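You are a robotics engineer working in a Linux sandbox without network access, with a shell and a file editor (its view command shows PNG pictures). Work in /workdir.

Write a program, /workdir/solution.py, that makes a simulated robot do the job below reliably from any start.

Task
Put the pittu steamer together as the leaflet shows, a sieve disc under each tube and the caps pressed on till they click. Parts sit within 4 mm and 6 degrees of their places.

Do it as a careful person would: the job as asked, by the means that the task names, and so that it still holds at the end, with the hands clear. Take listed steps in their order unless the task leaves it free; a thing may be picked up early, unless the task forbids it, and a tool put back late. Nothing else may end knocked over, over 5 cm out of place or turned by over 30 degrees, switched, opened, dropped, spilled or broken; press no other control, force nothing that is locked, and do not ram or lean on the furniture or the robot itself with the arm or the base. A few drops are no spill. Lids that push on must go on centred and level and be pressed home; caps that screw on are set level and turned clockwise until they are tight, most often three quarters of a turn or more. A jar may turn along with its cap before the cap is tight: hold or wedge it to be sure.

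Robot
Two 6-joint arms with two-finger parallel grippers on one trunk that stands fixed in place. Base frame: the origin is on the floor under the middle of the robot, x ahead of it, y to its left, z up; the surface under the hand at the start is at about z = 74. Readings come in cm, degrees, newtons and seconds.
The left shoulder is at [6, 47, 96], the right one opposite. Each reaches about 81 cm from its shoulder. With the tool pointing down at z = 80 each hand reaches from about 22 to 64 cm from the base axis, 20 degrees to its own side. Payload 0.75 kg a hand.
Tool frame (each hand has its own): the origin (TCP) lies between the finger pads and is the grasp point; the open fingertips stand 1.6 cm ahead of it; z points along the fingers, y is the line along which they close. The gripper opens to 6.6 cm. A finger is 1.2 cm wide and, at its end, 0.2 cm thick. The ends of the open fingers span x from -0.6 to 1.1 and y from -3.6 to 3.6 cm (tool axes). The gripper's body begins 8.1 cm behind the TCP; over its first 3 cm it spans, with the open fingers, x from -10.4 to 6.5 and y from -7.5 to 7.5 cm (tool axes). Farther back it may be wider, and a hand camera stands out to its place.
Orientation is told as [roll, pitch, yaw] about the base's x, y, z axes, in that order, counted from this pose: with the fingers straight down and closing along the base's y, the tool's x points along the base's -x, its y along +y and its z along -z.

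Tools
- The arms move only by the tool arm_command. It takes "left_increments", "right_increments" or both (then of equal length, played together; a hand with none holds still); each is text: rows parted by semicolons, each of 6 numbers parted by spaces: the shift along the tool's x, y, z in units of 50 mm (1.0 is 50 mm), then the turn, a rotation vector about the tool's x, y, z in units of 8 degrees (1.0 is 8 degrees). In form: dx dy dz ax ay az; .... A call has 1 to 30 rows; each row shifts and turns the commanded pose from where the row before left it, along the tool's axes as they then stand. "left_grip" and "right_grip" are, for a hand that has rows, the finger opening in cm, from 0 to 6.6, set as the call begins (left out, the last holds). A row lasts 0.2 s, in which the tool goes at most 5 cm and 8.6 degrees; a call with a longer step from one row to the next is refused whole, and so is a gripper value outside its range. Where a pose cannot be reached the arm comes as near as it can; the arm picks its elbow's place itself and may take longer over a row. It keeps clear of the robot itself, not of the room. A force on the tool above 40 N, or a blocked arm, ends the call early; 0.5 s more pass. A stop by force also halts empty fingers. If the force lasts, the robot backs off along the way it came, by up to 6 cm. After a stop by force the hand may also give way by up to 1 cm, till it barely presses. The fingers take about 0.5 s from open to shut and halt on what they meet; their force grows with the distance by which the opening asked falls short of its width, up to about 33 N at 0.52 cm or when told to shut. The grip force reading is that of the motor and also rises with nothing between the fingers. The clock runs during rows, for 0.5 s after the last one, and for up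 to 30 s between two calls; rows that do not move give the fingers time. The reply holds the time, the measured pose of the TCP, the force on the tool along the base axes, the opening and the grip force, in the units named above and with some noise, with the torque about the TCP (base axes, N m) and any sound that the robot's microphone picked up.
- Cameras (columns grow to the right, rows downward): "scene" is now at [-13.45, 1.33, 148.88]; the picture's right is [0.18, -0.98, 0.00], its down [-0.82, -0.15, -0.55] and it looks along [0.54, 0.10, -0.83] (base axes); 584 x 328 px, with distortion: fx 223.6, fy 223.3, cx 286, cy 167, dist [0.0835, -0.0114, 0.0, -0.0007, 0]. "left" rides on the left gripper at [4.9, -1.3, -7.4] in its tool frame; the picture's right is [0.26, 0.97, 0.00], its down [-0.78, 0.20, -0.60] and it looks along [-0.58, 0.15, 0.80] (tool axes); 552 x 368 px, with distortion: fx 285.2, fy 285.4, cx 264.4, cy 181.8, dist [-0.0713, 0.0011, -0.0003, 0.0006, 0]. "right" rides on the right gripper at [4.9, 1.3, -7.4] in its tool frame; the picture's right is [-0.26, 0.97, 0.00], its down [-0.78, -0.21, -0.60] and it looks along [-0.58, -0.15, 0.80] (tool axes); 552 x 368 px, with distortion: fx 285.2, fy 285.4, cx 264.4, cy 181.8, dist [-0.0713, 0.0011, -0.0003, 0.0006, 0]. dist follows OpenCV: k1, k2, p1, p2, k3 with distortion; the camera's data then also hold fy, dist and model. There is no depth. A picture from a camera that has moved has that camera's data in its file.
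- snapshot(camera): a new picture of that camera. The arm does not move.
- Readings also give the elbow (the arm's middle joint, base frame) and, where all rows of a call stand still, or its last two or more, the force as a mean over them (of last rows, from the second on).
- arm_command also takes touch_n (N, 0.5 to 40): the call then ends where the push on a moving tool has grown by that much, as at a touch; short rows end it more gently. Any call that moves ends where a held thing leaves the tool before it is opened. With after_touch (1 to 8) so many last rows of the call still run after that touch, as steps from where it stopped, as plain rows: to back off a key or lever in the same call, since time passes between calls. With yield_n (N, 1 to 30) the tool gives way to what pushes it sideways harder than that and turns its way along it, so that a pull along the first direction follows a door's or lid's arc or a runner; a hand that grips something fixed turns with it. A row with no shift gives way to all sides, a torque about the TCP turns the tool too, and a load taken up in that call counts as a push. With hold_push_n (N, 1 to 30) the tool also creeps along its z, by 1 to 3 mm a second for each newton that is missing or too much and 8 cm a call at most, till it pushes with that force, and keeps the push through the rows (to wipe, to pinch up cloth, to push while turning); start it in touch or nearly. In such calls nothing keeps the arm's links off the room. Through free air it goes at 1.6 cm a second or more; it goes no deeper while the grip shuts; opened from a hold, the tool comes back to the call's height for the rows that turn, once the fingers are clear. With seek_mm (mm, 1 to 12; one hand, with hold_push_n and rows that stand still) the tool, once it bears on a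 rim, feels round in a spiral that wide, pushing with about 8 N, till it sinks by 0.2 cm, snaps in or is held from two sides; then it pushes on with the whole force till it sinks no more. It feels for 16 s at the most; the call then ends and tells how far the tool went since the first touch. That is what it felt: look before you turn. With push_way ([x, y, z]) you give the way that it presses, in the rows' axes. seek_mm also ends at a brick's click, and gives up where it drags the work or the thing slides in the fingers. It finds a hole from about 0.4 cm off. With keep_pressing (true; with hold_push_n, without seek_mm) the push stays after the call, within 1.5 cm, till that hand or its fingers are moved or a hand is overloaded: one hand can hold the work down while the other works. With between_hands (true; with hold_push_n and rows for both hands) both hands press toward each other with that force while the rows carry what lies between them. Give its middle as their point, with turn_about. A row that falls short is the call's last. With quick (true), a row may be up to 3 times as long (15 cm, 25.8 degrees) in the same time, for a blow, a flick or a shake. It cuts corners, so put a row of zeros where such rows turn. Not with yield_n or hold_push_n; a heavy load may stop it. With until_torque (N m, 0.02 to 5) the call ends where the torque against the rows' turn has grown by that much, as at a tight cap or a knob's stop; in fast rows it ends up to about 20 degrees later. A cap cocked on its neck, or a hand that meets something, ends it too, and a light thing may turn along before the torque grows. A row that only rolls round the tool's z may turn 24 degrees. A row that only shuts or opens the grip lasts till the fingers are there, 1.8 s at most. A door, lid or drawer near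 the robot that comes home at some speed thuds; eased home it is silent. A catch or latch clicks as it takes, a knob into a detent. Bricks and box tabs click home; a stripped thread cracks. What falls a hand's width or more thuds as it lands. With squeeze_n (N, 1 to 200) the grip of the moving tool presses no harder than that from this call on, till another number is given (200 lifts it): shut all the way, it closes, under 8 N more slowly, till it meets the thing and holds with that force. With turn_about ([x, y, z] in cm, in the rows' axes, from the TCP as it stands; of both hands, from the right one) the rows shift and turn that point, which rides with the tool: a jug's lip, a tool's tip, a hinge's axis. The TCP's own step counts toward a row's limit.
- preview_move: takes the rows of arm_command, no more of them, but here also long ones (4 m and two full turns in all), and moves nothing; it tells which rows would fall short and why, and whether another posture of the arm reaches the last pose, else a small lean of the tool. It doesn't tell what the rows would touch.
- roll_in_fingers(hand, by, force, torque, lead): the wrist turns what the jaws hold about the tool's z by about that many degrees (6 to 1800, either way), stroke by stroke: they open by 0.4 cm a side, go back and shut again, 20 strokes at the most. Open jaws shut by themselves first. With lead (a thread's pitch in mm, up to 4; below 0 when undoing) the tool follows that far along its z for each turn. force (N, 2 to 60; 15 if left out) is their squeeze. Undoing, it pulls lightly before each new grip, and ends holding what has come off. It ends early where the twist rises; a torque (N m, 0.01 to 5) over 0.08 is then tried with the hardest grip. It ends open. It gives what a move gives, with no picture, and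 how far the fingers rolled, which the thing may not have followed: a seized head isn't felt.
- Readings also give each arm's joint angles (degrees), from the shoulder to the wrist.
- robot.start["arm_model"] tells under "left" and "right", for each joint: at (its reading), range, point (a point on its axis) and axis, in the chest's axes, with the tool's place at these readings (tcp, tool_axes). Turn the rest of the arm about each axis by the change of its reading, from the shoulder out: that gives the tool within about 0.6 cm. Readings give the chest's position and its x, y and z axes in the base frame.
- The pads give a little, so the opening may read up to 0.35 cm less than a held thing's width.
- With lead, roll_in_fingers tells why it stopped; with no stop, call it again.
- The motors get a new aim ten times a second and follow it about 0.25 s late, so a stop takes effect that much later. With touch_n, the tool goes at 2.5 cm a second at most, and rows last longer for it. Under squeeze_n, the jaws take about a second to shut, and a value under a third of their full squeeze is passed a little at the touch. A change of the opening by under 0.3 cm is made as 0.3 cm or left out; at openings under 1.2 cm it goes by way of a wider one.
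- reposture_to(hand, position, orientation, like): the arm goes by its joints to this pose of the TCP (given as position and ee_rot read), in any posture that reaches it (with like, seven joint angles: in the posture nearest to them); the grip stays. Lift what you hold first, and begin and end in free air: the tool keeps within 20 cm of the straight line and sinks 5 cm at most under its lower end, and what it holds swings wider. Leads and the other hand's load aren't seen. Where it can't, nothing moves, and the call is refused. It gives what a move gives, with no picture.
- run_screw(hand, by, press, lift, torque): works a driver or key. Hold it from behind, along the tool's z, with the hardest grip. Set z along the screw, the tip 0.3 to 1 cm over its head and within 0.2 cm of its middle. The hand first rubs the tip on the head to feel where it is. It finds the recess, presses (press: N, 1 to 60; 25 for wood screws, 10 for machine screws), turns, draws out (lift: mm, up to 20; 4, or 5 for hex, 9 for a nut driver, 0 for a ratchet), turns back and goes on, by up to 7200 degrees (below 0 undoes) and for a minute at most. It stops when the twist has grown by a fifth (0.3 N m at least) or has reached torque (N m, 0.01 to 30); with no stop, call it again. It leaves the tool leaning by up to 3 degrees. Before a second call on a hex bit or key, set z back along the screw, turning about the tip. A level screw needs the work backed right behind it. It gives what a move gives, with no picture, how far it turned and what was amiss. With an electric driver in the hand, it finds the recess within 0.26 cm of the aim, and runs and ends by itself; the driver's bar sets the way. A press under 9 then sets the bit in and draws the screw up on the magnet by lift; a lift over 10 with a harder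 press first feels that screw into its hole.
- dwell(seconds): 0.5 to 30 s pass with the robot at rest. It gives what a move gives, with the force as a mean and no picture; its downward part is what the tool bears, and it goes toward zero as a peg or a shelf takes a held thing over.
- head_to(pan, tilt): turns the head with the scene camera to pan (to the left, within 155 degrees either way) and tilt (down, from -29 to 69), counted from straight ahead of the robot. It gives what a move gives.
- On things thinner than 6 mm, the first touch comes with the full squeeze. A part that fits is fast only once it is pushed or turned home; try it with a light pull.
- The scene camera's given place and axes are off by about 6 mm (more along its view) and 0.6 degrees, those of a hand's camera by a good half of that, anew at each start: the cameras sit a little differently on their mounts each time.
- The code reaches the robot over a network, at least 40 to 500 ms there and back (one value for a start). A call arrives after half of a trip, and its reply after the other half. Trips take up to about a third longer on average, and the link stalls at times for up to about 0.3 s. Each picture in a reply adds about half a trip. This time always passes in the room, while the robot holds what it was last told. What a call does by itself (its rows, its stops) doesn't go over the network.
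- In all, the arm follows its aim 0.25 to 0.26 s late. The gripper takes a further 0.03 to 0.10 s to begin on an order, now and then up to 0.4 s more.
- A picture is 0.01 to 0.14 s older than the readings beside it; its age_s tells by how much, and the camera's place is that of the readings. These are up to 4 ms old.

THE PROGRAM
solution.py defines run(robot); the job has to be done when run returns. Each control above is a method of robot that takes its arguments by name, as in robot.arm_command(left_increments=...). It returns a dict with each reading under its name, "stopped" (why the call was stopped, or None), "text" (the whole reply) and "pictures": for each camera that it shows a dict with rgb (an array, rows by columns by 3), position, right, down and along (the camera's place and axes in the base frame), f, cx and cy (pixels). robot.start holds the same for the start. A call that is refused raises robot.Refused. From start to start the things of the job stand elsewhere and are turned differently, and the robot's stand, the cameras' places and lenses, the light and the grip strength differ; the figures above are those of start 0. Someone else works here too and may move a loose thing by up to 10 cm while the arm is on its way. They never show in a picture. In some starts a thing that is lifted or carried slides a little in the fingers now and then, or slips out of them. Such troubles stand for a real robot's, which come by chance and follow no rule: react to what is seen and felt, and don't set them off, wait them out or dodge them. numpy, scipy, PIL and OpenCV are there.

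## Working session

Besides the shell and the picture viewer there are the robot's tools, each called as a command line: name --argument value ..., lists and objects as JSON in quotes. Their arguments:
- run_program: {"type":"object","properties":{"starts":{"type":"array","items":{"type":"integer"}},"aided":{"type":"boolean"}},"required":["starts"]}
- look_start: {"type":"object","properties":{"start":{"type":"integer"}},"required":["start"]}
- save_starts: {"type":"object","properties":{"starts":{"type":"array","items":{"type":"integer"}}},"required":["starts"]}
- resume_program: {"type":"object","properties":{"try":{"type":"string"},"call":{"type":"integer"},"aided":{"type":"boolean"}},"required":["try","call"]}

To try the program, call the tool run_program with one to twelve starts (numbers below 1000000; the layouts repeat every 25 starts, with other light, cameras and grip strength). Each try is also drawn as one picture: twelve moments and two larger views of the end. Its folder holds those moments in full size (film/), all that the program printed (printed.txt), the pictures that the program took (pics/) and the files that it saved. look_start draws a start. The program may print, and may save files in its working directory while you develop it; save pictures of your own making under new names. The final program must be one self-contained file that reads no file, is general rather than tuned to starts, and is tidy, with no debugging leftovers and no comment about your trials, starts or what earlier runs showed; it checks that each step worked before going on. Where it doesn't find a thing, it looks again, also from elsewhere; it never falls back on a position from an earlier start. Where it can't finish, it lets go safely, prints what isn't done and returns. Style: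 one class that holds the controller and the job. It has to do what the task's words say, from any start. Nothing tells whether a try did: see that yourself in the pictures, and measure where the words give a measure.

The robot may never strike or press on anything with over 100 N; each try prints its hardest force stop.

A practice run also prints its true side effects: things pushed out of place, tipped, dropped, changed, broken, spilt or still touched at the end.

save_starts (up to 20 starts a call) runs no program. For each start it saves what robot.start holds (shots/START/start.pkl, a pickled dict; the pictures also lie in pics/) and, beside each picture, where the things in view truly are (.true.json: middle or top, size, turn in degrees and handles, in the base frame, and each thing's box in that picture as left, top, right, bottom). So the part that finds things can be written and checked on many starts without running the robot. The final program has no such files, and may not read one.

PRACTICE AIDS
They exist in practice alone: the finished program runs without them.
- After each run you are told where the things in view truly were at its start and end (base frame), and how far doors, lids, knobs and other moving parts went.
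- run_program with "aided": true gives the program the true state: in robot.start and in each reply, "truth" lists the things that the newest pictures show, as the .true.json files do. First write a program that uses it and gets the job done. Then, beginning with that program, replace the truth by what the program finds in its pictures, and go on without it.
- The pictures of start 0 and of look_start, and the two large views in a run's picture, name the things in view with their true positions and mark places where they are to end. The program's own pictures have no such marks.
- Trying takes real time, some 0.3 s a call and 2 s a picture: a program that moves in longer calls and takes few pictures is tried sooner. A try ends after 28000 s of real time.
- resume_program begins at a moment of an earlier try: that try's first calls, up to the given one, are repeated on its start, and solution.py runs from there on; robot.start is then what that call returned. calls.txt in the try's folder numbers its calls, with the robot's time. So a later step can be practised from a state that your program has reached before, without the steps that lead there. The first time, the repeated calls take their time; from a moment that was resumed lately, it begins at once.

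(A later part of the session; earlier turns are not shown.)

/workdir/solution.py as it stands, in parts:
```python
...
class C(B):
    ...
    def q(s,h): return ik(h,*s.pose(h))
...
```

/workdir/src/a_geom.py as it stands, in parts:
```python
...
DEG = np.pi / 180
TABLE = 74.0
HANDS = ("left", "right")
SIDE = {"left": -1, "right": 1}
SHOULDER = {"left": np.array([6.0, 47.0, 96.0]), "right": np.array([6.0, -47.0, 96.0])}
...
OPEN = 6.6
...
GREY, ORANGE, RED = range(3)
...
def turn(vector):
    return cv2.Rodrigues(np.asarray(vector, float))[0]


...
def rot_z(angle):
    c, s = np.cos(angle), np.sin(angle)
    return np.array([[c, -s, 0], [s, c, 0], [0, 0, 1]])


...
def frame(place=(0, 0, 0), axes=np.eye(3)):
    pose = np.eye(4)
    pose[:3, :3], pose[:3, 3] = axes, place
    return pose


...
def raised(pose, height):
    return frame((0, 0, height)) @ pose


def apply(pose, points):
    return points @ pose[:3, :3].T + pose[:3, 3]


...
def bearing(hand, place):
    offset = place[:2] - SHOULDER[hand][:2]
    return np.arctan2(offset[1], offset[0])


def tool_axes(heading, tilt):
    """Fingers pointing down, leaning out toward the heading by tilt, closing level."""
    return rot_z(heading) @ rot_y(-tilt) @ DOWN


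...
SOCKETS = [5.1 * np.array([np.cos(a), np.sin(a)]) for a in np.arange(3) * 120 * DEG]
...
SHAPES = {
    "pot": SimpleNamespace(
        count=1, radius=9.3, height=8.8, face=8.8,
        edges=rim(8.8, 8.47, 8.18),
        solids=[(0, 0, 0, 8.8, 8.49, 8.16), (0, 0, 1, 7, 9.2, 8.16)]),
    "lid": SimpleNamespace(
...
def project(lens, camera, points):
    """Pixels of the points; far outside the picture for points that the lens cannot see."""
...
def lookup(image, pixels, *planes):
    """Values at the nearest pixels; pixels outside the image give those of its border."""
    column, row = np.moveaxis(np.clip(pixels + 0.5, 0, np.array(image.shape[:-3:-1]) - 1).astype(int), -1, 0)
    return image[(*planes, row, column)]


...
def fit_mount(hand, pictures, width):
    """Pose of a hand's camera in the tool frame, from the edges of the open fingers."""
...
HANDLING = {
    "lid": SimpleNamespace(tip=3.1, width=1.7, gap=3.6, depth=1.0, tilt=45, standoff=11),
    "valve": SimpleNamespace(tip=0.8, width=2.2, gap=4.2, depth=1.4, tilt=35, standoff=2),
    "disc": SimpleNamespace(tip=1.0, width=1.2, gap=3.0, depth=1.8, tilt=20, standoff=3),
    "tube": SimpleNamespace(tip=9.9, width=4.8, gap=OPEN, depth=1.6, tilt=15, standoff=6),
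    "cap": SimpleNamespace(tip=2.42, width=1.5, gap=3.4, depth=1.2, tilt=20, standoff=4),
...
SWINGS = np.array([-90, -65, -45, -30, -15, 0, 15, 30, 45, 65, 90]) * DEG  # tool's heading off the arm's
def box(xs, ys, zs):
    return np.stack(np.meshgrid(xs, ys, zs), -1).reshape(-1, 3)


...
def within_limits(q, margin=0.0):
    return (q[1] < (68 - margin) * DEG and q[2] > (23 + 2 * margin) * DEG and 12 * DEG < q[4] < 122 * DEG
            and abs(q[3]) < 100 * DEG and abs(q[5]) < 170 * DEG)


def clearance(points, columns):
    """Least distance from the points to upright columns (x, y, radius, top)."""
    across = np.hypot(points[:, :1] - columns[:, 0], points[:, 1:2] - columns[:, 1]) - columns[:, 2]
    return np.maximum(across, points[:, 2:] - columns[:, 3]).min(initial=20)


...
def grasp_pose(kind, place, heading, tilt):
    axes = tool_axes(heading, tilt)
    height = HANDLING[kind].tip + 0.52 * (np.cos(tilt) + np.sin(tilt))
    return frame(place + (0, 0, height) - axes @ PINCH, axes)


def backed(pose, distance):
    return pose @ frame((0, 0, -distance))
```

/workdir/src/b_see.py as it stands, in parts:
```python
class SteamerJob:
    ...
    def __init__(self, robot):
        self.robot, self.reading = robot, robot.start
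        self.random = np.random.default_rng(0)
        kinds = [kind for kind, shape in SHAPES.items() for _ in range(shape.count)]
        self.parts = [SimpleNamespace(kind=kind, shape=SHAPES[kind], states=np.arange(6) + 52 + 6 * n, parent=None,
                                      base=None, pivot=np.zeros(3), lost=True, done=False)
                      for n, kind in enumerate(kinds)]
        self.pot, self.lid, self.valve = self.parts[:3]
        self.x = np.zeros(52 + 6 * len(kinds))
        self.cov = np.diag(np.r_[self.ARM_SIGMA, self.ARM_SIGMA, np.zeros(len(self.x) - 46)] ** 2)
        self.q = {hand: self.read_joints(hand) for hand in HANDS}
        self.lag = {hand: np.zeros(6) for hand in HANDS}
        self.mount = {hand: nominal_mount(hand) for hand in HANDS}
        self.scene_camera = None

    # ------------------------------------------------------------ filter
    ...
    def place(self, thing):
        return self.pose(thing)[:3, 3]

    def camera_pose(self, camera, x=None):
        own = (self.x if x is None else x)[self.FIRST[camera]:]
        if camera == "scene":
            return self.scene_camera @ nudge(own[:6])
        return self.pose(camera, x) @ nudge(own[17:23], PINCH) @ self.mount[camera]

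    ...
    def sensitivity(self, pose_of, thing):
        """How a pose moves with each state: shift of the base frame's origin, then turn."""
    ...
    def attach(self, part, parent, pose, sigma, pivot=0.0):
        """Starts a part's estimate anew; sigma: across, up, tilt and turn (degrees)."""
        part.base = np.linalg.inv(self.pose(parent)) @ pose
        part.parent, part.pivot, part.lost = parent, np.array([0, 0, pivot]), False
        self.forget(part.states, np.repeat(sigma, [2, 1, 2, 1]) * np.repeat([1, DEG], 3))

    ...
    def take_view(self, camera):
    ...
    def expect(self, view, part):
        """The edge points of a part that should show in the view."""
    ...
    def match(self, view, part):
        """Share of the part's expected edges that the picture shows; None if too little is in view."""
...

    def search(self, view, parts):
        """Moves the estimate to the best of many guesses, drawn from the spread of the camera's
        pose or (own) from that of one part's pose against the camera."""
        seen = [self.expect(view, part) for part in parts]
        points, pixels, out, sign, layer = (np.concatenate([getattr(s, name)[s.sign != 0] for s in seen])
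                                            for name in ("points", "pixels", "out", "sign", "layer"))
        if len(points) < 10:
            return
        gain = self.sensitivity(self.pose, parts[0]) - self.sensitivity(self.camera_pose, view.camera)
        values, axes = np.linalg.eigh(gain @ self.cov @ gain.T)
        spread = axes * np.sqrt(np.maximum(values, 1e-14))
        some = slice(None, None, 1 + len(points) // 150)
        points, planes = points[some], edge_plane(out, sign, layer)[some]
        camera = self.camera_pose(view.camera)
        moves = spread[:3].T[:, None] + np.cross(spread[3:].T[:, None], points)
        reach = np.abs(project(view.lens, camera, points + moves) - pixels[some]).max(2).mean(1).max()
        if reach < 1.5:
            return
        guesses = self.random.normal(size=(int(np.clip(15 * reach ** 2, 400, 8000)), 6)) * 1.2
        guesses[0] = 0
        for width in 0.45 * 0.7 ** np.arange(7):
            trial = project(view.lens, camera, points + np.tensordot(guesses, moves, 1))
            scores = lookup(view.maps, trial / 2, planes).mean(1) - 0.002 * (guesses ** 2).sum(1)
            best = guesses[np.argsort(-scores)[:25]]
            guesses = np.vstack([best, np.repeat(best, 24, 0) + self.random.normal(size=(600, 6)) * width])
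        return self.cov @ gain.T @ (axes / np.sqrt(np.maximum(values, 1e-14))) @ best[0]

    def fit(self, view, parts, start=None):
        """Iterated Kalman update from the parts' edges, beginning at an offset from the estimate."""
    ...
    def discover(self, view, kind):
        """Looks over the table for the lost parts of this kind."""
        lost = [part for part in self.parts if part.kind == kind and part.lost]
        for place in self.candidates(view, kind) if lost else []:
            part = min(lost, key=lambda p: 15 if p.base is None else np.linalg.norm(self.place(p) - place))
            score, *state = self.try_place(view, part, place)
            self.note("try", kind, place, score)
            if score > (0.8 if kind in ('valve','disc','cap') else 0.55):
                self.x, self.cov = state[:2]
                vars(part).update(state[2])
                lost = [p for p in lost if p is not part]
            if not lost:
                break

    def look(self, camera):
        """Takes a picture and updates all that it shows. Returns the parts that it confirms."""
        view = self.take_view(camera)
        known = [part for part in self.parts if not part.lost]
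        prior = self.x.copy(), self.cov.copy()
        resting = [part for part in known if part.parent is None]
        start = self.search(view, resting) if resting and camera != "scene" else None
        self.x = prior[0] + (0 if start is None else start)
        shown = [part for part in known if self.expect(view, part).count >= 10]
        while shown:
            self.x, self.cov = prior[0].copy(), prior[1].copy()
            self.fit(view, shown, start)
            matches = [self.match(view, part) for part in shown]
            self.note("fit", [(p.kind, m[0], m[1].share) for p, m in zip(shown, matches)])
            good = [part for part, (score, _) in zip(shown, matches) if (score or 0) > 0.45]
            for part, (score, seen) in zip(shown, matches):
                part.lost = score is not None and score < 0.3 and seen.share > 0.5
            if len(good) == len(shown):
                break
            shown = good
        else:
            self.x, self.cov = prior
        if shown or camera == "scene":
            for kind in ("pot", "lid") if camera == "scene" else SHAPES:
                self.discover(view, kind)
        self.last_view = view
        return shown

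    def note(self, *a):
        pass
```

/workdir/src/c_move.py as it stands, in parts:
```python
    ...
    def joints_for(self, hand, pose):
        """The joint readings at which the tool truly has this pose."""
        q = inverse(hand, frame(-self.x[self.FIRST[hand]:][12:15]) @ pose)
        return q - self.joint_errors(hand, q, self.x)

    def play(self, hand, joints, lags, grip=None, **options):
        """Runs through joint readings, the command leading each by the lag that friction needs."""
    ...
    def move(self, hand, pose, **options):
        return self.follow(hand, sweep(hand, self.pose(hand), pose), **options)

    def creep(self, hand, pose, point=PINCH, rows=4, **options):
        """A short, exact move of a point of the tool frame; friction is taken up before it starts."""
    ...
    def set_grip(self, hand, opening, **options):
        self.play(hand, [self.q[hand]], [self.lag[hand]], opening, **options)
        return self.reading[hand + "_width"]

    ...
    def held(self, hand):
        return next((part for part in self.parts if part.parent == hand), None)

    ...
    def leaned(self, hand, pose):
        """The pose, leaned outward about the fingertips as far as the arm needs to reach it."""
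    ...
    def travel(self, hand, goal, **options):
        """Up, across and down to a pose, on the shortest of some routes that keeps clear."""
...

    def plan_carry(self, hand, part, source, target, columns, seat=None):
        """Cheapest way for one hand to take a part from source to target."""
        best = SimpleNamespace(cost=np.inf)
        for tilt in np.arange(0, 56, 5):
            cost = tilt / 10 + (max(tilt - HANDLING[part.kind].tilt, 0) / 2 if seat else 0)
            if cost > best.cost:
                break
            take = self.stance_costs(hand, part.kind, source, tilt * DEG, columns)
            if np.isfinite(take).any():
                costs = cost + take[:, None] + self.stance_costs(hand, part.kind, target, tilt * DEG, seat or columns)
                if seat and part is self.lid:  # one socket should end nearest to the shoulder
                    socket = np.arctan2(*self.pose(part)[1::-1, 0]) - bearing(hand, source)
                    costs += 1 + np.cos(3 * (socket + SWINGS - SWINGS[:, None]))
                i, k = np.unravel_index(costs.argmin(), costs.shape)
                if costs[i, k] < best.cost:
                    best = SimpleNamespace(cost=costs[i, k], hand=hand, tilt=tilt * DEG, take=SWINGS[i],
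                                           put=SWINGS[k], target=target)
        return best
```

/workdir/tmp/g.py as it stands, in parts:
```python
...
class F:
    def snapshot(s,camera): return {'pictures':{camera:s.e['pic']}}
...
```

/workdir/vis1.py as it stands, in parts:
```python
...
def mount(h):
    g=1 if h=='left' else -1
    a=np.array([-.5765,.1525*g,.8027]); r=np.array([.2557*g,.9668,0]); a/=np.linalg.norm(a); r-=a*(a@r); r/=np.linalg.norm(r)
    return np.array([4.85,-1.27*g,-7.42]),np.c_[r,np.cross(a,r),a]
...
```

```bash
cd /workdir; ls runs/009_start1/pics | head; head -8 runs/009_start1/calls.txt | cut -c1-200; python3 - <<'E'
s=open('/workdir/src/c_move.py').read()
s=s.replace('''    def plan_carry(self, hand, part, source, target, columns, seat=None):
        """Cheapest way for one hand to take a part from source to target."""
        best = SimpleNamespace(cost=np.inf)
        for tilt in np.arange(0, 56, 5):''','''    def plan_carry(self, hand, part, source, target, columns, seat, tilts=range(0, 56, 5)):
        """Cheapest way for one hand to take a part from source to target (its seat, or the table)."""
        best = SimpleNamespace(cost=np.inf)
        for tilt in tilts:''')
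s=s.replace("tilt * DEG, seat or columns)","tilt * DEG, columns)")
s=s.replace('''best = SimpleNamespace(cost=costs[i, k], hand=hand, tilt=tilt * DEG, take=SWINGS[i],
                                           put=SWINGS[k], target=target)''','''best = SimpleNamespace(cost=costs[i, k], part=part, hand=hand, tilt=tilt * DEG, take=SWINGS[i],
                                           put=SWINGS[k], target=target, seat=seat)''')
s+='''
    def least_tilt(self, hand, kind, place):
        for tilt in range(0, 56, 5):
            pose = grasp_pose(kind, place, bearing(hand, place), tilt * DEG)
            if all(within_limits(self.joints_for(hand, raised(pose, up)), 1.0) for up in (0, HANDLING[kind].depth + 1)):
                return tilt
        return 99

    def plan_relay(self, part, target, columns, later):
        """Cheapest way to set a part down where the assembling hand can take it on to its seat;
        later: what will stand on the table by then."""
        source, kind, options = self.place(part), part.kind, []
        final = self.least_tilt(self.hand, kind, target)
        first = {hand: self.least_tilt(hand, kind, source) for hand in HANDS}
        for spot in self.spots:
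            room = clearance(spot[None] + (0, 0, 0.5), later[1:]) - part.shape.radius
            second = max(final, self.least_tilt(self.hand, kind, spot)) if room > 1.5 else 99
            for hand in HANDS if second < 56 else ():
                tilt = max(first[hand], self.least_tilt(hand, kind, spot))
                crowding = max(4.5 - room, 0) + np.linalg.norm(spot - source) / 40 + (second - final) / 5
                if tilt < 56:
                    options.append((crowding + (tilt + second) / 10, crowding, hand, spot, tilt, second))
        best = SimpleNamespace(cost=np.inf)
        for bound, crowding, hand, spot, tilt, second in sorted(options, key=lambda option: option[0])[:60]:
            if bound + 0.3 > best.cost:
                break
            plan = self.plan_carry(hand, part, source, spot, columns, False, range(tilt, min(tilt + 21, 56), 5))
            if plan.cost < best.cost:
                plan.cost += crowding + self.plan_carry(self.hand, part, spot, target, later, True, [second]).cost
                best = min(best, plan, key=lambda p: p.cost)
        return best

    def plan_step(self, kind, target):
        """The next carry that brings a part of this kind to, or nearer to, the target."""
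        plans = []
        loose = [part for part in self.parts if part.kind == kind and not part.lost and not part.done]
        for part in loose:
            plans.append(self.plan_carry(self.hand, part, self.place(part), target, self.columns([part]), True))
        needed = max(self.least_tilt(self.hand, kind, target) - HANDLING[kind].tilt, 0)
        for part in loose if min(plan.cost for plan in plans) > 4 + 0.6 * needed and kind != "lid" else ():
            columns = self.columns([part])
            plans.append(self.plan_relay(part, target, columns, columns))
            plans[-1].cost += 1
        return min(plans, key=lambda plan: plan.cost)
'''
open('/workdir/src/c_move.py','w').write(s)
s=open('/workdir/src/b_see.py').read()
s=s.replace("lost=True, done=False)","lost=True, seen=False, done=False)")
s=s.replace("        self.scene_camera = None\n","        self.scene_camera = self.hand = None\n        self.clutter, self.spots, self.views = [], [], []\n")
i=s.index("    def look(self, camera):"); s=s[:i]+'''    def look(self, camera):
        """Takes a picture and updates all that it shows."""
        view = self.take_view(camera)
        known = [part for part in self.parts if not part.lost]
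        prior = self.x.copy(), self.cov.copy()
        start = np.zeros_like(self.x)
        resting = [part for part in known if part.parent is None]
        if resting and camera != "scene":
            start += self.search(view, resting)
        self.x = prior[0] + start
        shown = [part for part in known if self.expect(view, part).count >= 10]
        for part in shown:
            self.x = prior[0] + start
            start += self.search(view, [part], part.states)
        for part in self.parts:
            part.seen = False
        while shown:
            self.x, self.cov = prior[0].copy(), prior[1].copy()
            self.fit(view, shown, start)
            matches = [self.match(view, part) for part in shown]
            self.note("fit", [(p.kind, m[0], m[1].share) for p, m in zip(shown, matches)])
            for part, (score, seen) in zip(shown, matches):
                part.seen = (score or 0) > 0.45
                part.lost = score is not None and score < 0.3 and seen.share > 0.5 and part.parent is None
            if all(part.seen for part in shown):
                break
            shown = [part for part in shown if part.seen]
        else:
            self.x, self.cov = prior
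        if shown or camera == "scene":
            for kind in ("pot", "lid") if camera == "scene" else SHAPES:
                self.discover(view, kind)
        return view

    def note(self, *a):
        pass
'''
s=s.replace('''    def search(self, view, parts):
        """Moves the estimate to the best of many guesses, drawn from the spread of the camera's
        pose or (own) from that of one part's pose against the camera."""''','''    def search(self, view, parts, states=None):
        """The best of many guessed changes of state, drawn from the spread of the camera's states
        (or of the given ones)."""''')
s=s.replace('''        if len(points) < 10:
            return
        gain = self.sensitivity(self.pose, parts[0]) - self.sensitivity(self.camera_pose, view.camera)
        values, axes = np.linalg.eigh(gain @ self.cov @ gain.T)
''','''        if len(points) < 10:
            return 0
        gain = self.sensitivity(self.pose, parts[0]) - self.sensitivity(self.camera_pose, view.camera)
        cov = self.cov
        if states is not None:
            rest = np.setdiff1d(np.flatnonzero(abs(gain).max(0) * np.diag(cov)), states)
            cov, own = np.zeros_like(cov), cov[states][:, rest]
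            cov[np.ix_(states, states)] = (self.cov[states][:, states]
                                           - own @ np.linalg.solve(self.cov[rest][:, rest], own.T))
        values, axes = np.linalg.eigh(gain @ cov @ gain.T)
''')
s=s.replace('''        if reach < 1.5:
            return
''','''        if reach < 1.5:
            return 0
''')
s=s.replace("return self.cov @ gain.T @ (axes /","return cov @ gain.T @ (axes /")
s=s.replace('''                vars(part).update(state[2])
''','''                vars(part).update(state[2], seen=True)
''')
open('/workdir/src/b_see.py','w').write(s)
E
cat > src/d_job.py <<'E'

    # ------------------------------------------------------------ finding everything

    def station(self, hand, bearing_, reach, height, swing=0):
        """An upright tool pose; the bearing counts from straight ahead toward the robot's middle."""
        heading = SIDE[hand] * bearing_ * DEG
        return frame(SHOULDER[hand] * (1, 1, 0) + rot_z(heading) @ (reach, 0, height),
                     tool_axes(heading + SIDE[hand] * swing * DEG, 0))

    def park(self, hand):
        if np.linalg.norm(self.place(hand) - self.station(hand, *PARK)[:3, 3]) > 5:
            self.travel(hand, self.station(hand, *PARK))

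    def map_table(self):
        """Free spots and unknown things: whatever no picture shows bare wood behind."""
        cells = box(np.arange(14, 86), np.arange(-62, 66), (TABLE,))
        bare = np.zeros((3, len(cells)), bool)
        for lens, camera, wood in self.views:
            for level, height in enumerate((0, 2.5, 5)):
                bare[level] |= lookup(wood, project(lens, camera, cells + (0, 0, height)))
        self.bare = bare
        known = np.array([(*self.place(part)[:2], part.shape.radius) for part in self.parts if not part.lost])
        ours = (np.hypot(cells[:, :1] - known[:, 0], cells[:, 1:2] - known[:, 1]) < known[:, 2] + 2).any(1)
        table = (bare[0] | ours).reshape(128, 72).astype(np.uint8)
        inside = cv2.morphologyEx(table, cv2.MORPH_CLOSE, np.ones((21, 21)), borderValue=0).ravel() > 0
        tops = TABLE + 2.5 * np.cumprod(~bare, 0).sum(0)
        self.clutter = [(*cell[:2], 0.7, top) for cell, top in zip(cells[inside & ~ours], tops[inside & ~ours])
                        if top > TABLE]
        roomy = cv2.distanceTransform(table, cv2.DIST_L2, 5).ravel() > 4.5
        self.spots = cells[roomy & (cells[:, 0] % 2 == 0) & (cells[:, 1] % 2 == 0)]

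    def note_wood(self, view):
        orange, red = cv2.GaussianBlur(view.layers[ORANGE], (0, 0), 1), cv2.GaussianBlur(view.layers[RED], (0, 0), 1)
        wood = view.clear & (red > 0.17) & (orange < 2.3 * red)
        self.views.append((view.lens, self.camera_pose(view.camera), cv2.erode(wood.astype(np.uint8), np.ones((3, 3))) > 0))

    def survey(self):
        for hand in HANDS:
            pictures = [self.robot.start["pictures"][hand]]
            clear = self.leaned(hand, raised(self.pose(hand), max(PARK[2] - self.place(hand)[2], 0)))
            for pose in (clear, self.station(hand, *PARK)):
                self.move(hand, pose, grip=OPEN)
                pictures.append(self.robot.snapshot(camera=hand)["pictures"][hand])
            self.mount[hand] = fit_mount(hand, pictures, self.reading[hand + "_width"])
        self.robot.head_to(pan=8, tilt=48)
        self.note_wood(self.look("scene"))
        for hand in HANDS:
            for station in STATIONS[hand]:
                self.move(hand, self.station(hand, *station))
                self.note_wood(self.look(hand))
            self.move(hand, self.station(hand, *PARK))
        self.map_table()
        self.hand = min(HANDS, key=lambda hand: np.linalg.norm(self.place(self.pot) - SHOULDER[hand]))

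    # ------------------------------------------------------------ handling a part

    def pick(self, plan):
        hand, part, how = plan.hand, plan.part, HANDLING[plan.part.kind]

        def aim():
            return grasp_pose(part.kind, self.place(part), bearing(hand, self.place(part)) + plan.take, plan.tilt)

        planned = self.place(part)
        self.park(HANDS[hand == "left"])
        self.travel(hand, backed(aim(), 6), grip=max(how.gap, 4.4))
        for distance in (6, 1.5):
            if distance < 6:
                self.move(hand, backed(aim(), distance), grip=how.gap)
            self.look(hand)
            if not part.seen or np.linalg.norm(self.place(part) - planned) > 2:
                self.move(hand, backed(self.pose(hand), 7 - distance))
                return False
        for _ in range(3):
            self.creep(hand, aim())
            self.note("pickmiss", self.miss(hand, aim()))
            if np.linalg.norm(self.miss(hand, aim())) < 0.2:
                break
        width = self.set_grip(hand, 0)
        self.note("grip", part.kind, width, self.reading[hand + "_gripper_force"])
        if abs(width - how.width + 0.15) > 0.45:
            self.set_grip(hand, how.gap)
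            self.move(hand, backed(self.pose(hand), 7))
            return False
        pose, closing = self.pose(part), self.pose(hand)[:3, 1]
        pose[:3, 3] += closing * (closing @ (self.place(hand) - pose[:3, 3] - (0, 0, how.tip)))
        self.attach(part, hand, pose, (0.1, 0.1, 2, 2 * (part is self.lid)), how.tip + 0.5)
        self.move(hand, raised(self.pose(hand), 2.5))
        self.look(hand)
        return True

    def aim_held(self, plan, target):
        """Tool pose that stands the held part upright on the target."""
        tool, pose = self.pose(plan.hand), self.pose(plan.part)
        level = turn(np.cross(pose[:3, 2], (0, 0, 1)))
        closing = level @ tool[:3, 1]
        spin = bearing(plan.hand, target) + plan.put - np.arctan2(-closing[0], closing[1])
        return frame(target, rot_z(spin) @ level) @ frame(-pose[:3, 3]) @ tool

    def foot(self, hand):
        return apply(np.linalg.inv(self.pose(hand)), self.place(self.held(hand)))

    def release(self, plan, parent):
        hand, part = plan.hand, plan.part
        pose = self.pose(part)
        self.set_grip(hand, HANDLING[part.kind].gap)
        heading = np.arctan2(pose[1, 0], pose[0, 0])
        self.attach(part, parent, frame((*pose[:2, 3], plan.target[2]), rot_z(heading)),
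                    (0.2, 0.03, 0.2, 2 * (part is self.lid)) if parent is None else (0.15, 0.15, 2, 2 * (part is self.lid)))
        self.move(hand, backed(self.pose(hand), 4.5))
        self.look(hand)

    def set_down(self, plan):
        hand = plan.hand
        self.travel(hand, self.aim_held(plan, plan.target + (0, 0, 2)))
        self.look(hand)
        self.creep(hand, self.aim_held(plan, plan.target), self.foot(hand), rows=6)
        self.note("down", self.place(plan.part) - plan.target)
        self.release(plan, None)

    def insert(self, plan, parent, seat):
        hand, part, how = plan.hand, plan.part, HANDLING[plan.part.kind]

        def aim(height, short=0.0):
            target = apply(self.pose(parent), seat)
            return self.aim_held(plan, target + (0, 0, height) - rot_z(bearing(hand, target) + plan.put) @ (short, 0, 0))

        columns = self.columns()
        self.travel(hand, self.leaned(hand, aim(how.depth + 2.5, how.standoff if part is self.lid else 0)))
        self.look(hand)
        self.move(hand, aim(how.depth + 1.5))
        self.creep(hand, aim(how.depth + 0.6), self.foot(hand))
        self.look(hand)
        for attempt in range(8):
            miss = self.miss(hand, aim(how.depth), self.foot(hand))
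            self.note("align", miss)
            if np.hypot(*miss[:2]) < 0.08 and miss[2] < 0.7:
                break
            self.creep(hand, aim(how.depth + max(miss[2] - 0.1, 0.3)), self.foot(hand))
        self.look(hand)
        self.note("align", self.miss(hand, aim(how.depth), self.foot(hand)))
        self.creep(hand, aim(how.depth - 0.4), self.foot(hand))
        self.note("enter", self.miss(hand, aim(0), self.foot(hand)), self.reading[hand + "_ft_force"])
        self.creep(hand, aim(0), self.foot(hand))
        self.note("seat", self.miss(hand, aim(0), self.foot(hand)), self.reading[hand + "_ft_force"])
        self.look(hand)
        if part.kind == "cap":
            self.press(plan)
        plan.target = apply(self.pose(parent), seat)
        self.release(plan, parent)
        part.done = True

    def press(self, plan):
        hand = plan.hand
        before = self.place(hand)
        way = self.pose(hand)[2, :3] * -1
        self.play(hand, [self.q[hand]] * 12, [self.lag[hand]] * 12, hold_push_n=24, push_way=[float(v) for v in way])
        self.note("press", self.place(hand) - before, self.reading["text"])

    def assemble(self, kind, parent, seat):
        for _ in range(6):
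            plan = self.plan_step(kind, apply(self.pose(parent), seat))
            self.note("plan", kind, {k: v for k, v in vars(plan).items() if k != "part"})
            if not np.isfinite(plan.cost):
                break
            if self.pick(plan):
                if plan.seat:
                    self.insert(plan, parent, seat)
                    return plan.part
                self.set_down(plan)
        raise RuntimeError(f"a {kind} could not be put in")

    def do(self):
        self.survey()
        self.assemble("lid", self.pot, np.array([0, 0, 7.85]))
        self.assemble("valve", self.lid, np.array([0, 0, 4.6]))
        sockets = sorted(SOCKETS, key=lambda at: -np.linalg.norm(apply(self.pose(self.lid), np.r_[at, 0]) - SHOULDER[self.hand]))
        for at in sockets:
            self.assemble("disc", self.lid, np.r_[at, 1.18])
        tubes = [self.assemble("tube", self.lid, np.r_[at, 1.38]) for at in sockets]
        for tube in tubes:
            self.assemble("cap", tube, np.array([0, 0, 11.3]))
        self.park(self.hand)
E
cat >> src/a_geom.py <<'E'


# Stations for looking: bearing (degrees), reach, height, swing of the tool (degrees).
PARK = (0, 26, 108, 0)
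STATIONS = {"left": [(38, 28, 108, 0), (15, 30, 108, 10), (18, 48, 104, -15), (38, 50, 104, 0), (58, 48, 104, 20),
                     (60, 30, 108, -20)],
            "right": [(58, 32, 108, -10), (58, 50, 104, 20), (40, 50, 104, 0), (25, 46, 104, 10), (35, 28, 108, 10)]}
E
cat > src/z_dev.py <<'E'


import pickle, copy, traceback, time
np.set_printoptions(precision=2, suppress=True, linewidth=200)
NAME={'steamer pot':'pot','steamer lid':'lid','valve weight':'valve','sieve disc':'disc','pittu tube':'tube','tube cap':'cap'}
class Spy:
    def __init__(s,r): s.r=r; s.start=r.start; s.Refused=getattr(r,'Refused',Exception); s.n=0; s.truth=None; s.say=None
    def __getattr__(s,k):
        def f(**a):
            s.n+=1; o=getattr(s.r,k)(**a)
            if k=='snapshot':
                s.truth=o.get('truth'); s.pic={a:b for a,b in o['pictures'][a['camera']].items() if a!='rgb'}
            else:
                extra=[l for l in o['text'].split('\n') if not l.split(':')[0].startswith(('left_','right_','chest','head p')) and not l.startswith('t:') and l.strip()]
                if o['stopped'] or extra: s.say('  reply',o['stopped'],' | '.join(extra)[:400])
            return o
        return f
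class Dev(SteamerJob):
    def __init__(s,robot):
        s.out=open('log.txt','w'); s.looks=[]
        super().__init__(Spy(robot)); s.robot.say=s.note
    def note(s,w,*a):
        if w=='fit': a=[' '.join('%s %.2f/%.1f'%(k,m or 0,sh) for k,m,sh in a[0])]
        if w=='plan': a=[a[0]]+['%s=%s'%(k,np.round(v/DEG) if k in('tilt','take','put') else np.round(v,1) if k in('cost','target') else v) for k,v in a[1].items()]
        print('%3d'%s.robot.n,w,*[round(float(x),2) if isinstance(x,float) else x for x in a],file=s.out,flush=True)
    def look(s,camera,*a,**k):
        pre=pickle.dumps({k:v for k,v in vars(s).items() if k not in('out','looks','robot','views','reading','bare','clutter','spots')})
        v=super().look(camera,*a,**k)
        s.looks.append(dict(n=s.robot.n,cam=camera,pre=pre,pic=s.robot.pic,truth=s.robot.truth,args=(a,k),reading={k:v for k,v in s.reading.items() if k not in('pictures','arm_model','truth')},post=[(p.kind,None if p.base is None else s.pose(p),p.lost,p.seen,p.done,p.parent if p.parent in HANDS else None) for p in s.parts]))
        if s.robot.truth and not s.lid.lost:
            T=[t for t in s.robot.truth if t['name'] in NAME]; o=[]
            for p in s.parts:
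                c=[t for t in T if NAME[t['name']]==p.kind]
                if p.base is None or not c or not(p.parent is not None or p is s.pot): continue
                P=s.pose(p); mid=apply(P,np.array([0,0,p.shape.height/2])); t=min(c,key=lambda t:np.linalg.norm(mid-t['centre']))
                if np.linalg.norm(mid-t['centre'])<5: o.append('%s%s%s t%s/%.0f e%s'%(p.kind,'*' if p.parent in HANDS else '',t['centre'],t['tilt'],np.degrees(np.arccos(P[2,2])),mid-t['centre']))
            s.note('  true',' '.join(o))
        return v
def run(robot):
    j=Dev(robot)
    try: j.do()
    except Exception: j.note('EXC',traceback.format_exc()); print(traceback.format_exc()[-300:])
    finally:
        pickle.dump(dict(looks=j.looks,clutter=j.clutter,spots=j.spots,bare=getattr(j,'bare',None)),open('looks.pkl','wb')); print('cpu %.0f'%time.process_time())
E
cat > build.sh <<'E'
cd /workdir; cat src/a_geom.py src/b_see.py src/c_move.py src/d_job.py src/z_dev.py > solution.py; python3 -c "import solution"
E
sh build.sh
```

```text
000_left.json
000_left.png
000_right.json
000_right.png
000_scene.json
000_scene.png
007_scene.json
007_scene.png
009_left.json
009_left.png
1 1.4 s arm_command
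2 4.0 s arm_command
3 5.3 s arm_command
4 8.5 s arm_command
5 9.8 s head_to
6 10.1 s snapshot
7 12.0 s arm_command
8 12.2 s snapshot
```

run_program --starts '[0,5]' --aided true

```text
start 0: the program ran to its end; ended at 139 s after 76 calls; force stops 0; side effects: none; picture: runs/010_start0/film.png
truly, at the start (base frame, cm): steamer pot middle [42.7, 12.3, 78.4], turned 88.0 degrees; steamer lid middle [54.1, 33.3, 77.0], turned 175.0 degrees; valve weight middle [39.6, 30.1, 75.2], turned 85.0 degrees; sieve disc middle [28.7, -4.8, 75.2], turned 174.0 degrees; pittu tube middle [60.1, 12.6, 80.2], turned -156.0 degrees; sieve disc middle [58.0, -25.6, 75.2], turned -60.0 degrees; pittu tube middle [57.6, -3.3, 80.2], turned 174.0 degrees; sieve disc middle [29.3, -26.9, 75.2], turned -120.0 degrees; pittu tube middle [56.0, -15.5, 80.2], turned 51.0 degrees; tube cap middle [46.5, -4.8, 75.7], turned 79.0 degrees; tube cap middle [38.2, -7.0, 75.7], turned 86.0 degrees; tube cap middle [39.9, -16.0, 75.7], turned 33.0 degrees; brass cockerel middle [36.0, -32.9, 77.4], turned -90.0 degrees; ribbed stem middle [34.0, -40.0, 76.1], turned 90.0 degrees; five-armed crown middle [49.1, -41.5, 75.1], turned -90.0 degrees; bulbous stem middle [34.0, -47.0, 76.8], turned 90.0 degrees
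truly, at the end (base frame, cm): steamer pot middle [42.7, 12.3, 78.4], turned 88.0 degrees; steamer lid middle [42.7, 12.3, 85.0], turned 148.0 degrees; valve weight middle [42.8, 12.3, 88.0], turned 68.0 degrees; sieve disc middle [28.7, -4.8, 75.2], turned 174.0 degrees; pittu tube middle [60.1, 12.6, 80.2], turned -156.0 degrees; sieve disc middle [58.0, -25.6, 75.2], turned -60.0 degrees; pittu tube middle [57.6, -3.3, 80.2], turned 174.0 degrees; sieve disc middle [29.3, -26.9, 75.2], turned -120.0 degrees; pittu tube middle [56.0, -15.5, 80.2], turned 51.0 degrees; tube cap middle [46.5, -4.8, 75.7], turned 79.0 degrees; tube cap middle [38.2, -7.0, 75.7], turned 86.0 degrees; tube cap middle [39.9, -16.0, 75.7], turned 33.0 degrees; bulbous stem middle [34.0, -47.0, 76.8], turned 90.0 degrees; ribbed stem middle [34.0, -40.0, 76.1], turned 90.0 degrees; brass cockerel middle [36.0, -32.9, 77.4], turned -90.0 degrees; lamp foot middle [44.0, -61.0, 83.1], turned 90.0 degrees
      ~~~~^^
  File "solution.py", line 1098, in do
    self.assemble("disc", self.lid, np.r_[at, 1.18])
    ~~~~~~~~~~~~~^^^^^^^^^^^^^^^^^^^^^^^^^^^^^^^^^^^
  File "solution.py", line 1090, in assemble
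    raise RuntimeError(f"a {kind} could not be put in")
RuntimeError: a disc could not be put in

cpu 42

start 5: the program ran to its end; ended at 134 s after 80 calls; force stops 0; side effects: none; picture: runs/010_start5/film.png
truly, at the start (base frame, cm): steamer pot middle [43.7, 27.0, 78.4], turned 91.0 degrees; steamer lid middle [47.8, 48.4, 77.0], turned -170.0 degrees; valve weight middle [28.5, 37.1, 75.2], turned 54.0 degrees; sieve disc middle [58.4, 25.0, 75.2], turned -66.0 degrees; pittu tube middle [28.6, 11.8, 80.2], turned -63.0 degrees; sieve disc middle [36.1, -6.6, 75.2], turned 161.0 degrees; pittu tube middle [43.4, 10.4, 80.2], turned -53.0 degrees; sieve disc middle [54.4, 2.0, 75.2], turned 162.0 degrees; pittu tube middle [62.7, -15.5, 80.2], turned 116.0 degrees; tube cap middle [56.0, -5.9, 75.7], turned -93.0 degrees; tube cap middle [45.1, 0.7, 75.7], turned 94.0 degrees; tube cap middle [48.4, -9.8, 75.7], turned 88.0 degrees; brass cockerel middle [36.0, -17.9, 77.4], turned -90.0 degrees; ribbed stem middle [34.0, -25.0, 76.1], turned 90.0 degrees; bulbous stem middle [34.0, -32.0, 76.8], turned 90.0 degrees; five-armed crown middle [49.1, -26.5, 75.1], turned -90.0 degrees
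truly, at the end (base frame, cm): steamer pot middle [43.7, 27.0, 78.4], turned 91.0 degrees; steamer lid middle [43.8, 26.9, 85.0], turned 176.0 degrees; valve weight middle [43.8, 26.9, 88.0], turned 35.0 degrees; sieve disc middle [58.4, 25.0, 75.2], turned -66.0 degrees; pittu tube middle [28.6, 11.8, 80.2], turned -63.0 degrees; sieve disc middle [36.1, -6.6, 75.2], turned 161.0 degrees; pittu tube middle [43.4, 10.4, 80.2], turned -53.0 degrees; sieve disc middle [54.4, 2.0, 75.2], turned 162.0 degrees; pittu tube middle [62.7, -15.5, 80.2], turned 116.0 degrees; tube cap middle [56.0, -5.9, 75.7], turned -93.0 degrees; tube cap middle [45.1, 0.7, 75.7], turned 94.0 degrees; tube cap middle [48.4, -9.8, 75.7], turned 88.0 degrees; lamp foot middle [44.0, -46.0, 83.1], turned 90.0 degrees; bulbous stem middle [34.0, -32.0, 76.8], turned 90.0 degrees; oil cup middle [34.0, -60.0, 75.1], turned 90.0 degrees; leaflet middle [77.7, 18.8, 87.3], turned -90.0 degrees
      ~~~~^^
  File "solution.py", line 1098, in do
    self.assemble("disc", self.lid, np.r_[at, 1.18])
    ~~~~~~~~~~~~~^^^^^^^^^^^^^^^^^^^^^^^^^^^^^^^^^^^
  File "solution.py", line 1090, in assemble
    raise RuntimeError(f"a {kind} could not be put in")
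RuntimeError: a disc could not be put in

cpu 65
```

```bash
cd /workdir; grep -v -e ' try ' runs/010_start0/log.txt | cut -c1-260 | tail -n +12 | head -90; grep -v -e ' try ' -e ' fit ' -e true runs/010_start5/log.txt | cut -c1-260 | head -50; wc -l src/*.py
```

```text
 15   reply None left joints allow a turn about the tool's z of: [190.0, -150.0]
 16 fit pot 1.00/0.1 lid 0.74/1.0 tube 0.93/0.3
 16   true pot[42.7, 12.3, 78.4] t0/0 e[ 1.57  0.72 -0.  ]
 17   reply None left joints allow a turn about the tool's z of: [170.0, -170.0]
 18 fit pot 1.00/0.6 lid 0.80/0.8 tube 0.74/1.0 tube 0.82/1.0
 18   true pot[42.7, 12.3, 78.4] t0/0 e[1.55 0.76 0.  ]
 19   reply None left joints allow a turn about the tool's z of: [150.0, -190.0]
 20 fit pot 0.94/0.7 tube 0.84/0.5 tube 0.90/0.6 cap 1.00/1.0
 20   true pot[42.7, 12.3, 78.4] t0/0 e[1.47 0.75 0.01]
 21   reply None left joints allow a turn about the tool's z of: [190.0, -150.0]
 22 fit pot 0.88/1.0 lid 0.92/0.3 valve 1.00/1.0 disc 1.00/0.9 tube 0.84/1.0 tube 0.74/1.0 tube 0.73/1.0 cap 0.98/1.0 cap 0.91/1.0 cap 0.95/0.7
 22   true pot[42.7, 12.3, 78.4] t0/0 e[1.48 0.75 0.01]
 23   reply None left joints allow a turn about the tool's z of: [170.0, -170.0]
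 24   reply None right joints allow a turn about the tool's z of: [160.0, -180.0]
 25 fit pot 0.98/0.6 lid 0.81/0.5 disc 1.00/0.7 disc 1.00/0.8 tube 0.64/1.0 tube 0.78/1.0 tube 0.61/1.0 cap 1.00/1.0 cap 1.00/1.0 cap 1.00/1.0
 25   true pot[42.7, 12.3, 78.4] t0/0 e[1.47 0.7  0.01]
 26   reply None right joints allow a turn about the tool's z of: [190.0, -150.0]
 27 fit pot 0.93/1.0 lid 0.86/0.9 valve 1.00/1.0 disc 1.00/0.7 tube 0.75/0.2 tube 0.73/0.7 cap 1.00/1.0 cap 1.00/1.0
 27   true pot[42.7, 12.3, 78.4] t0/0 e[1.29 0.56 0.  ]
 28   reply None right joints allow a turn about the tool's z of: [170.0, -170.0]
 29 fit pot 0.90/0.3 disc 1.00/1.0 tube 0.83/1.0 tube 0.90/0.8 tube 0.72/1.0 cap 1.00/0.9 cap 1.00/0.9 cap 1.00/0.5
 29   true pot[42.7, 12.3, 78.4] t0/0 e[1.24 0.54 0.01]
 30   reply None right joints allow a turn about the tool's z of: [190.0, -160.0]
 31 fit disc 1.00/1.0 tube 0.92/1.0 cap 1.00/1.0 cap 1.00/0.5 cap 0.98/0.7
 31   true pot[42.7, 12.3, 78.4] t0/0 e[1.23 0.53 0.01]
 32   reply None right joints allow a turn about the tool's z of: [180.0, -160.0]
 33 fit pot 0.91/0.3 lid 1.00/0.1 disc 1.00/1.0 disc 1.00/1.0 tube 0.65/1.0 tube 0.80/1.0 tube 0.64/1.0 cap 1.00/0.5 cap 0.93/1.0 cap 1.00/1.0
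 33   true pot[42.7, 12.3, 78.4] t0/0 e[1.23 0.52 0.01]
 34   reply None right joints allow a turn about the tool's z of: [180.0, -170.0]
 34 plan lid cost=0.5 hand=left tilt=0.0 take=0.0 put=0.0 target=[43.9 12.8 81.9] seat=True
 34 travel left 2.0 3.3 23
 35   reply None left joints allow a turn about the tool's z of: [170.0, -170.0]
 36 fit lid 0.83/0.6
 36   true pot[42.7, 12.3, 78.4] t0/0 e[1.22 0.52 0.01]
 37   reply None left joints allow a turn about the tool's z of: [170.0, -170.0]
 38 fit lid 0.83/0.5
 38   true pot[42.7, 12.3, 78.4] t0/0 e[1.22 0.51 0.01]
 39   reply None left joints allow a turn about the tool's z of: [170.0, -170.0]
 39 pickmiss [-0.04  0.02  0.04]
 40   reply None left joints allow a turn about the tool's z of: [170.0, -170.0]
 40 grip lid 1.73 33.2
 41   reply None left joints allow a turn about the tool's z of: [170.0, -170.0]
 42 fit lid 0.71/0.5
 42   true pot[42.7, 12.3, 78.4] t0/0 e[1.23 0.51 0.01] lid*[53.9, 33.3, 78.7] t1/0 e[ 0.93  0.69 -0.1 ]
 42 travel left 1.7 2.5 17
 43   reply None left joints allow a turn about the tool's z of: [170.0, -170.0]
 44 fit pot 1.00/0.1 lid 0.78/0.5 disc 1.00/0.6 cap 0.04/0.5
 44 fit pot 1.00/0.1 lid 0.78/0.5 disc 1.00/0.6
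 44   true pot[42.7, 12.3, 78.4] t0/0 e[1.22 0.51 0.01] lid*[34.6, 20.0, 88.5] t1/1 e[1.12 0.44 0.02]
 45   reply None left joints allow a turn about the tool's z of: [170.0, -170.0]
 46   reply None left joints allow a turn about the tool's z of: [170.0, -170.0]
 47 fit lid 0.81/0.5 tube 0.97/0.3 cap 0.63/0.8
 47   true pot[42.7, 12.3, 78.4] t0/0 e[1.22 0.51 0.01] lid*[42.8, 12.2, 86.6] t0/0 e[1.18 0.51 0.05]
 47 align [ 0.06 -0.08  0.79]
 48   reply None left joints allow a turn about the tool's z of: [170.0, -170.0]
 48 align [-0.01  0.02  0.55]
 49 fit lid 0.82/0.5 tube 0.93/0.2 cap 0.56/0.8
 49   true pot[42.7, 12.3, 78.4] t0/0 e[1.22 0.51 0.01] lid*[42.7, 12.3, 86.3] t0/0 e[1.22 0.51 0.12]
 49 align [-0.    0.03  0.56]
 50   reply None left joints allow a turn about the tool's z of: [170.0, -170.0]
 50 enter [0.06 0.04 0.83] [0.3, -1.4, -1.1]
 51   reply None left joints allow a turn about the tool's z of: [170.0, -170.0]
 51 seat [0.07 0.03 0.21] [-0.4, -0.3, 7.3]
 52 fit lid 0.81/0.5 cap 0.63/0.6
 52   true pot[42.7, 12.3, 78.4] t0/0 e[1.22 0.51 0.01] lid*[42.7, 12.3, 85.0] t0/0 e[1.28 0.54 0.07]
 53   reply None left joints allow a turn about the tool's z of: [170.0, -170.0]
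 54   reply None left joints allow a turn about the tool's z of: [170.0, -170.0]
 55 fit lid 0.85/0.6 disc 0.00/0.2 tube 0.79/0.9 cap 0.94/0.7
 55 fit lid 0.85/0.6 tube 0.79/0.9 cap 0.95/0.7
 55   true pot[42.7, 12.3, 78.4] t0/0 e[1.22 0.51 0.01] lid[42.7, 12.3, 85.0] t0/0 e[1.27 0.54 0.06]
 55 plan valve cost=2.0 hand=left tilt=0.0 take=0.0 put=0.0 target=[44.  12.8 86.7] seat=True
 55 travel left 2.0 2.1 16
 56   reply None left joints allow a turn about the tool's z of: [170.0, -170.0]
 57 fit valve 0.99/1.0
 57   true pot[42.7, 12.3, 78.4] t0/0 e[1.22 0.51 0.01] lid[42.7, 12.3, 85.0] t0/0 e[1.27 0.54 0.06]
 58   reply None left joints allow a turn about the tool's z of: [170.0, -170.0]
 59 fit valve 0.99/1.0
 59   true pot[42.7, 12.3, 78.4] t0/0 e[1.21 0.51 0.01] lid[42.7, 12.3, 85.0] t0/0 e[1.27 0.54 0.06]
 60   reply None left joints allow a turn about the tool's z of: [170.0, -170.0]
 60 pickmiss [0.06 0.   0.02]
 61   reply None left joints allow a turn about the tool's z of: [170.0, -170.0]
 61 grip valve 2.03 32.9
 62   reply None left joints allow a turn about the tool's z of: [170.0, -170.0]
 63 fit valve 1.00/0.5
 63   true pot[42.7, 12.3, 78.4] t0/0 e[1.21 0.51 0.01] lid[42.7, 12.3, 85.0] t0/0 e[1.27 0.54 0.06] valve*[39.6, 30.2, 77.7] t0/0 e[ 1.    0.49 -0.05]
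 63 travel left 2.0 2.6 16
 64   reply None left joints allow a turn about the tool's z of: [170.0, -170.0]
 65 fit lid 0.83/0.5 valve 1.00/0.5 disc 1.00/0.3 tube 0.81/0.5 cap 1.00/1.0 cap 0.21/0.5
 65 fit lid 0.83/0.5 valve 1.00/0.5 disc 1.00/0.3 tube 0.81/0.5 cap 1.00/1.0
 65   true pot[42.7, 12.3, 78.4] t0/0 e[1.21 0.51 0.01] lid[42.7, 12.3, 85.0] t0/0 e[1.27 0.54 0.06] valve*[42.6, 12.4, 91.3] t1/1 e[1.2  0.53 0.01]
  1   reply None left joints allow a turn about the tool's z of: [180.0, -170.0]
  3   reply None left joints allow a turn about the tool's z of: [170.0, -170.0]
  5   reply None right joints allow a turn about the tool's z of: [120.0, -230.0]
  7   reply None right joints allow a turn about the tool's z of: [170.0, -170.0]
 11   reply None left joints allow a turn about the tool's z of: [170.0, -170.0]
 13   reply None left joints allow a turn about the tool's z of: [160.0, -180.0]
 15   reply None left joints allow a turn about the tool's z of: [190.0, -160.0]
 17   reply None left joints allow a turn about the tool's z of: [170.0, -170.0]
 19   reply None left joints allow a turn about the tool's z of: [150.0, -190.0]
 21   reply None left joints allow a turn about the tool's z of: [190.0, -150.0]
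 23   reply None left joints allow a turn about the tool's z of: [170.0, -170.0]
 24   reply None right joints allow a turn about the tool's z of: [160.0, -180.0]
 26   reply None right joints allow a turn about the tool's z of: [190.0, -150.0]
 28   reply None right joints allow a turn about the tool's z of: [170.0, -170.0]
 30   reply None right joints allow a turn about the tool's z of: [180.0, -160.0]
 32   reply None right joints allow a turn about the tool's z of: [180.0, -160.0]
 34   reply None right joints allow a turn about the tool's z of: [170.0, -170.0]
 34 plan lid cost=0.6 hand=left tilt=0.0 take=-15.0 put=0.0 target=[44.  26.7 81.9] seat=True
 34 travel left 2.0 3.2 18
 35   reply None left joints allow a turn about the tool's z of: [160.0, -190.0]
 37   reply None left joints allow a turn about the tool's z of: [160.0, -190.0]
 39   reply None left joints allow a turn about the tool's z of: [160.0, -190.0]
 39 pickmiss [ 0.28 -0.07  0.27]
 40   reply None left joints allow a turn about the tool's z of: [160.0, -190.0]
 40 pickmiss [-0.41  0.09 -0.23]
 41   reply None left joints allow a turn about the tool's z of: [160.0, -190.0]
 41 pickmiss [ 0.11  0.06 -0.02]
 42   reply None left joints allow a turn about the tool's z of: [160.0, -190.0]
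 42 grip lid 1.73 32.8
 43   reply None left joints allow a turn about the tool's z of: [160.0, -190.0]
 44 travel left 2.0 2.5 16
 45   reply None left joints allow a turn about the tool's z of: [170.0, -170.0]
 47   reply None left joints allow a turn about the tool's z of: [170.0, -170.0]
 48   reply None left joints allow a turn about the tool's z of: [170.0, -170.0]
 49 align [-0.19  0.07  0.44]
 50   reply None left joints allow a turn about the tool's z of: [170.0, -170.0]
 50 align [ 0.17 -0.09  0.45]
 51   reply None left joints allow a turn about the tool's z of: [170.0, -170.0]
 51 align [ 0.06 -0.01  0.36]
 52 align [ 0.06 -0.01  0.36]
 53   reply None left joints allow a turn about the tool's z of: [170.0, -170.0]
 53 enter [-0.1  -0.03  0.71] [-1.8, 0.1, -0.6]
 54   reply None left joints allow a turn about the tool's z of: [170.0, -170.0]
 54 seat [ 0.09 -0.1   0.15] [-1.9, -0.6, 2.7]
 56   reply None left joints allow a turn about the tool's z of: [170.0, -170.0]
 57   reply None left joints allow a turn about the tool's z of: [170.0, -170.0]
 58 plan valve cost=3.0 hand=left tilt=5.0 take=15.0 put=0.0 target=[44.2 26.7 86.6] seat=True
 58 travel left 1.9 2.0 14
 59   reply None left joints allow a turn about the tool's z of: [190.0, -150.0]
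 61   reply None left joints allow a turn about the tool's z of: [190.0, -150.0]
  408 src/a_geom.py
  308 src/b_see.py
  204 src/c_move.py
  182 src/d_job.py
   44 src/z_dev.py
 1146 total
```

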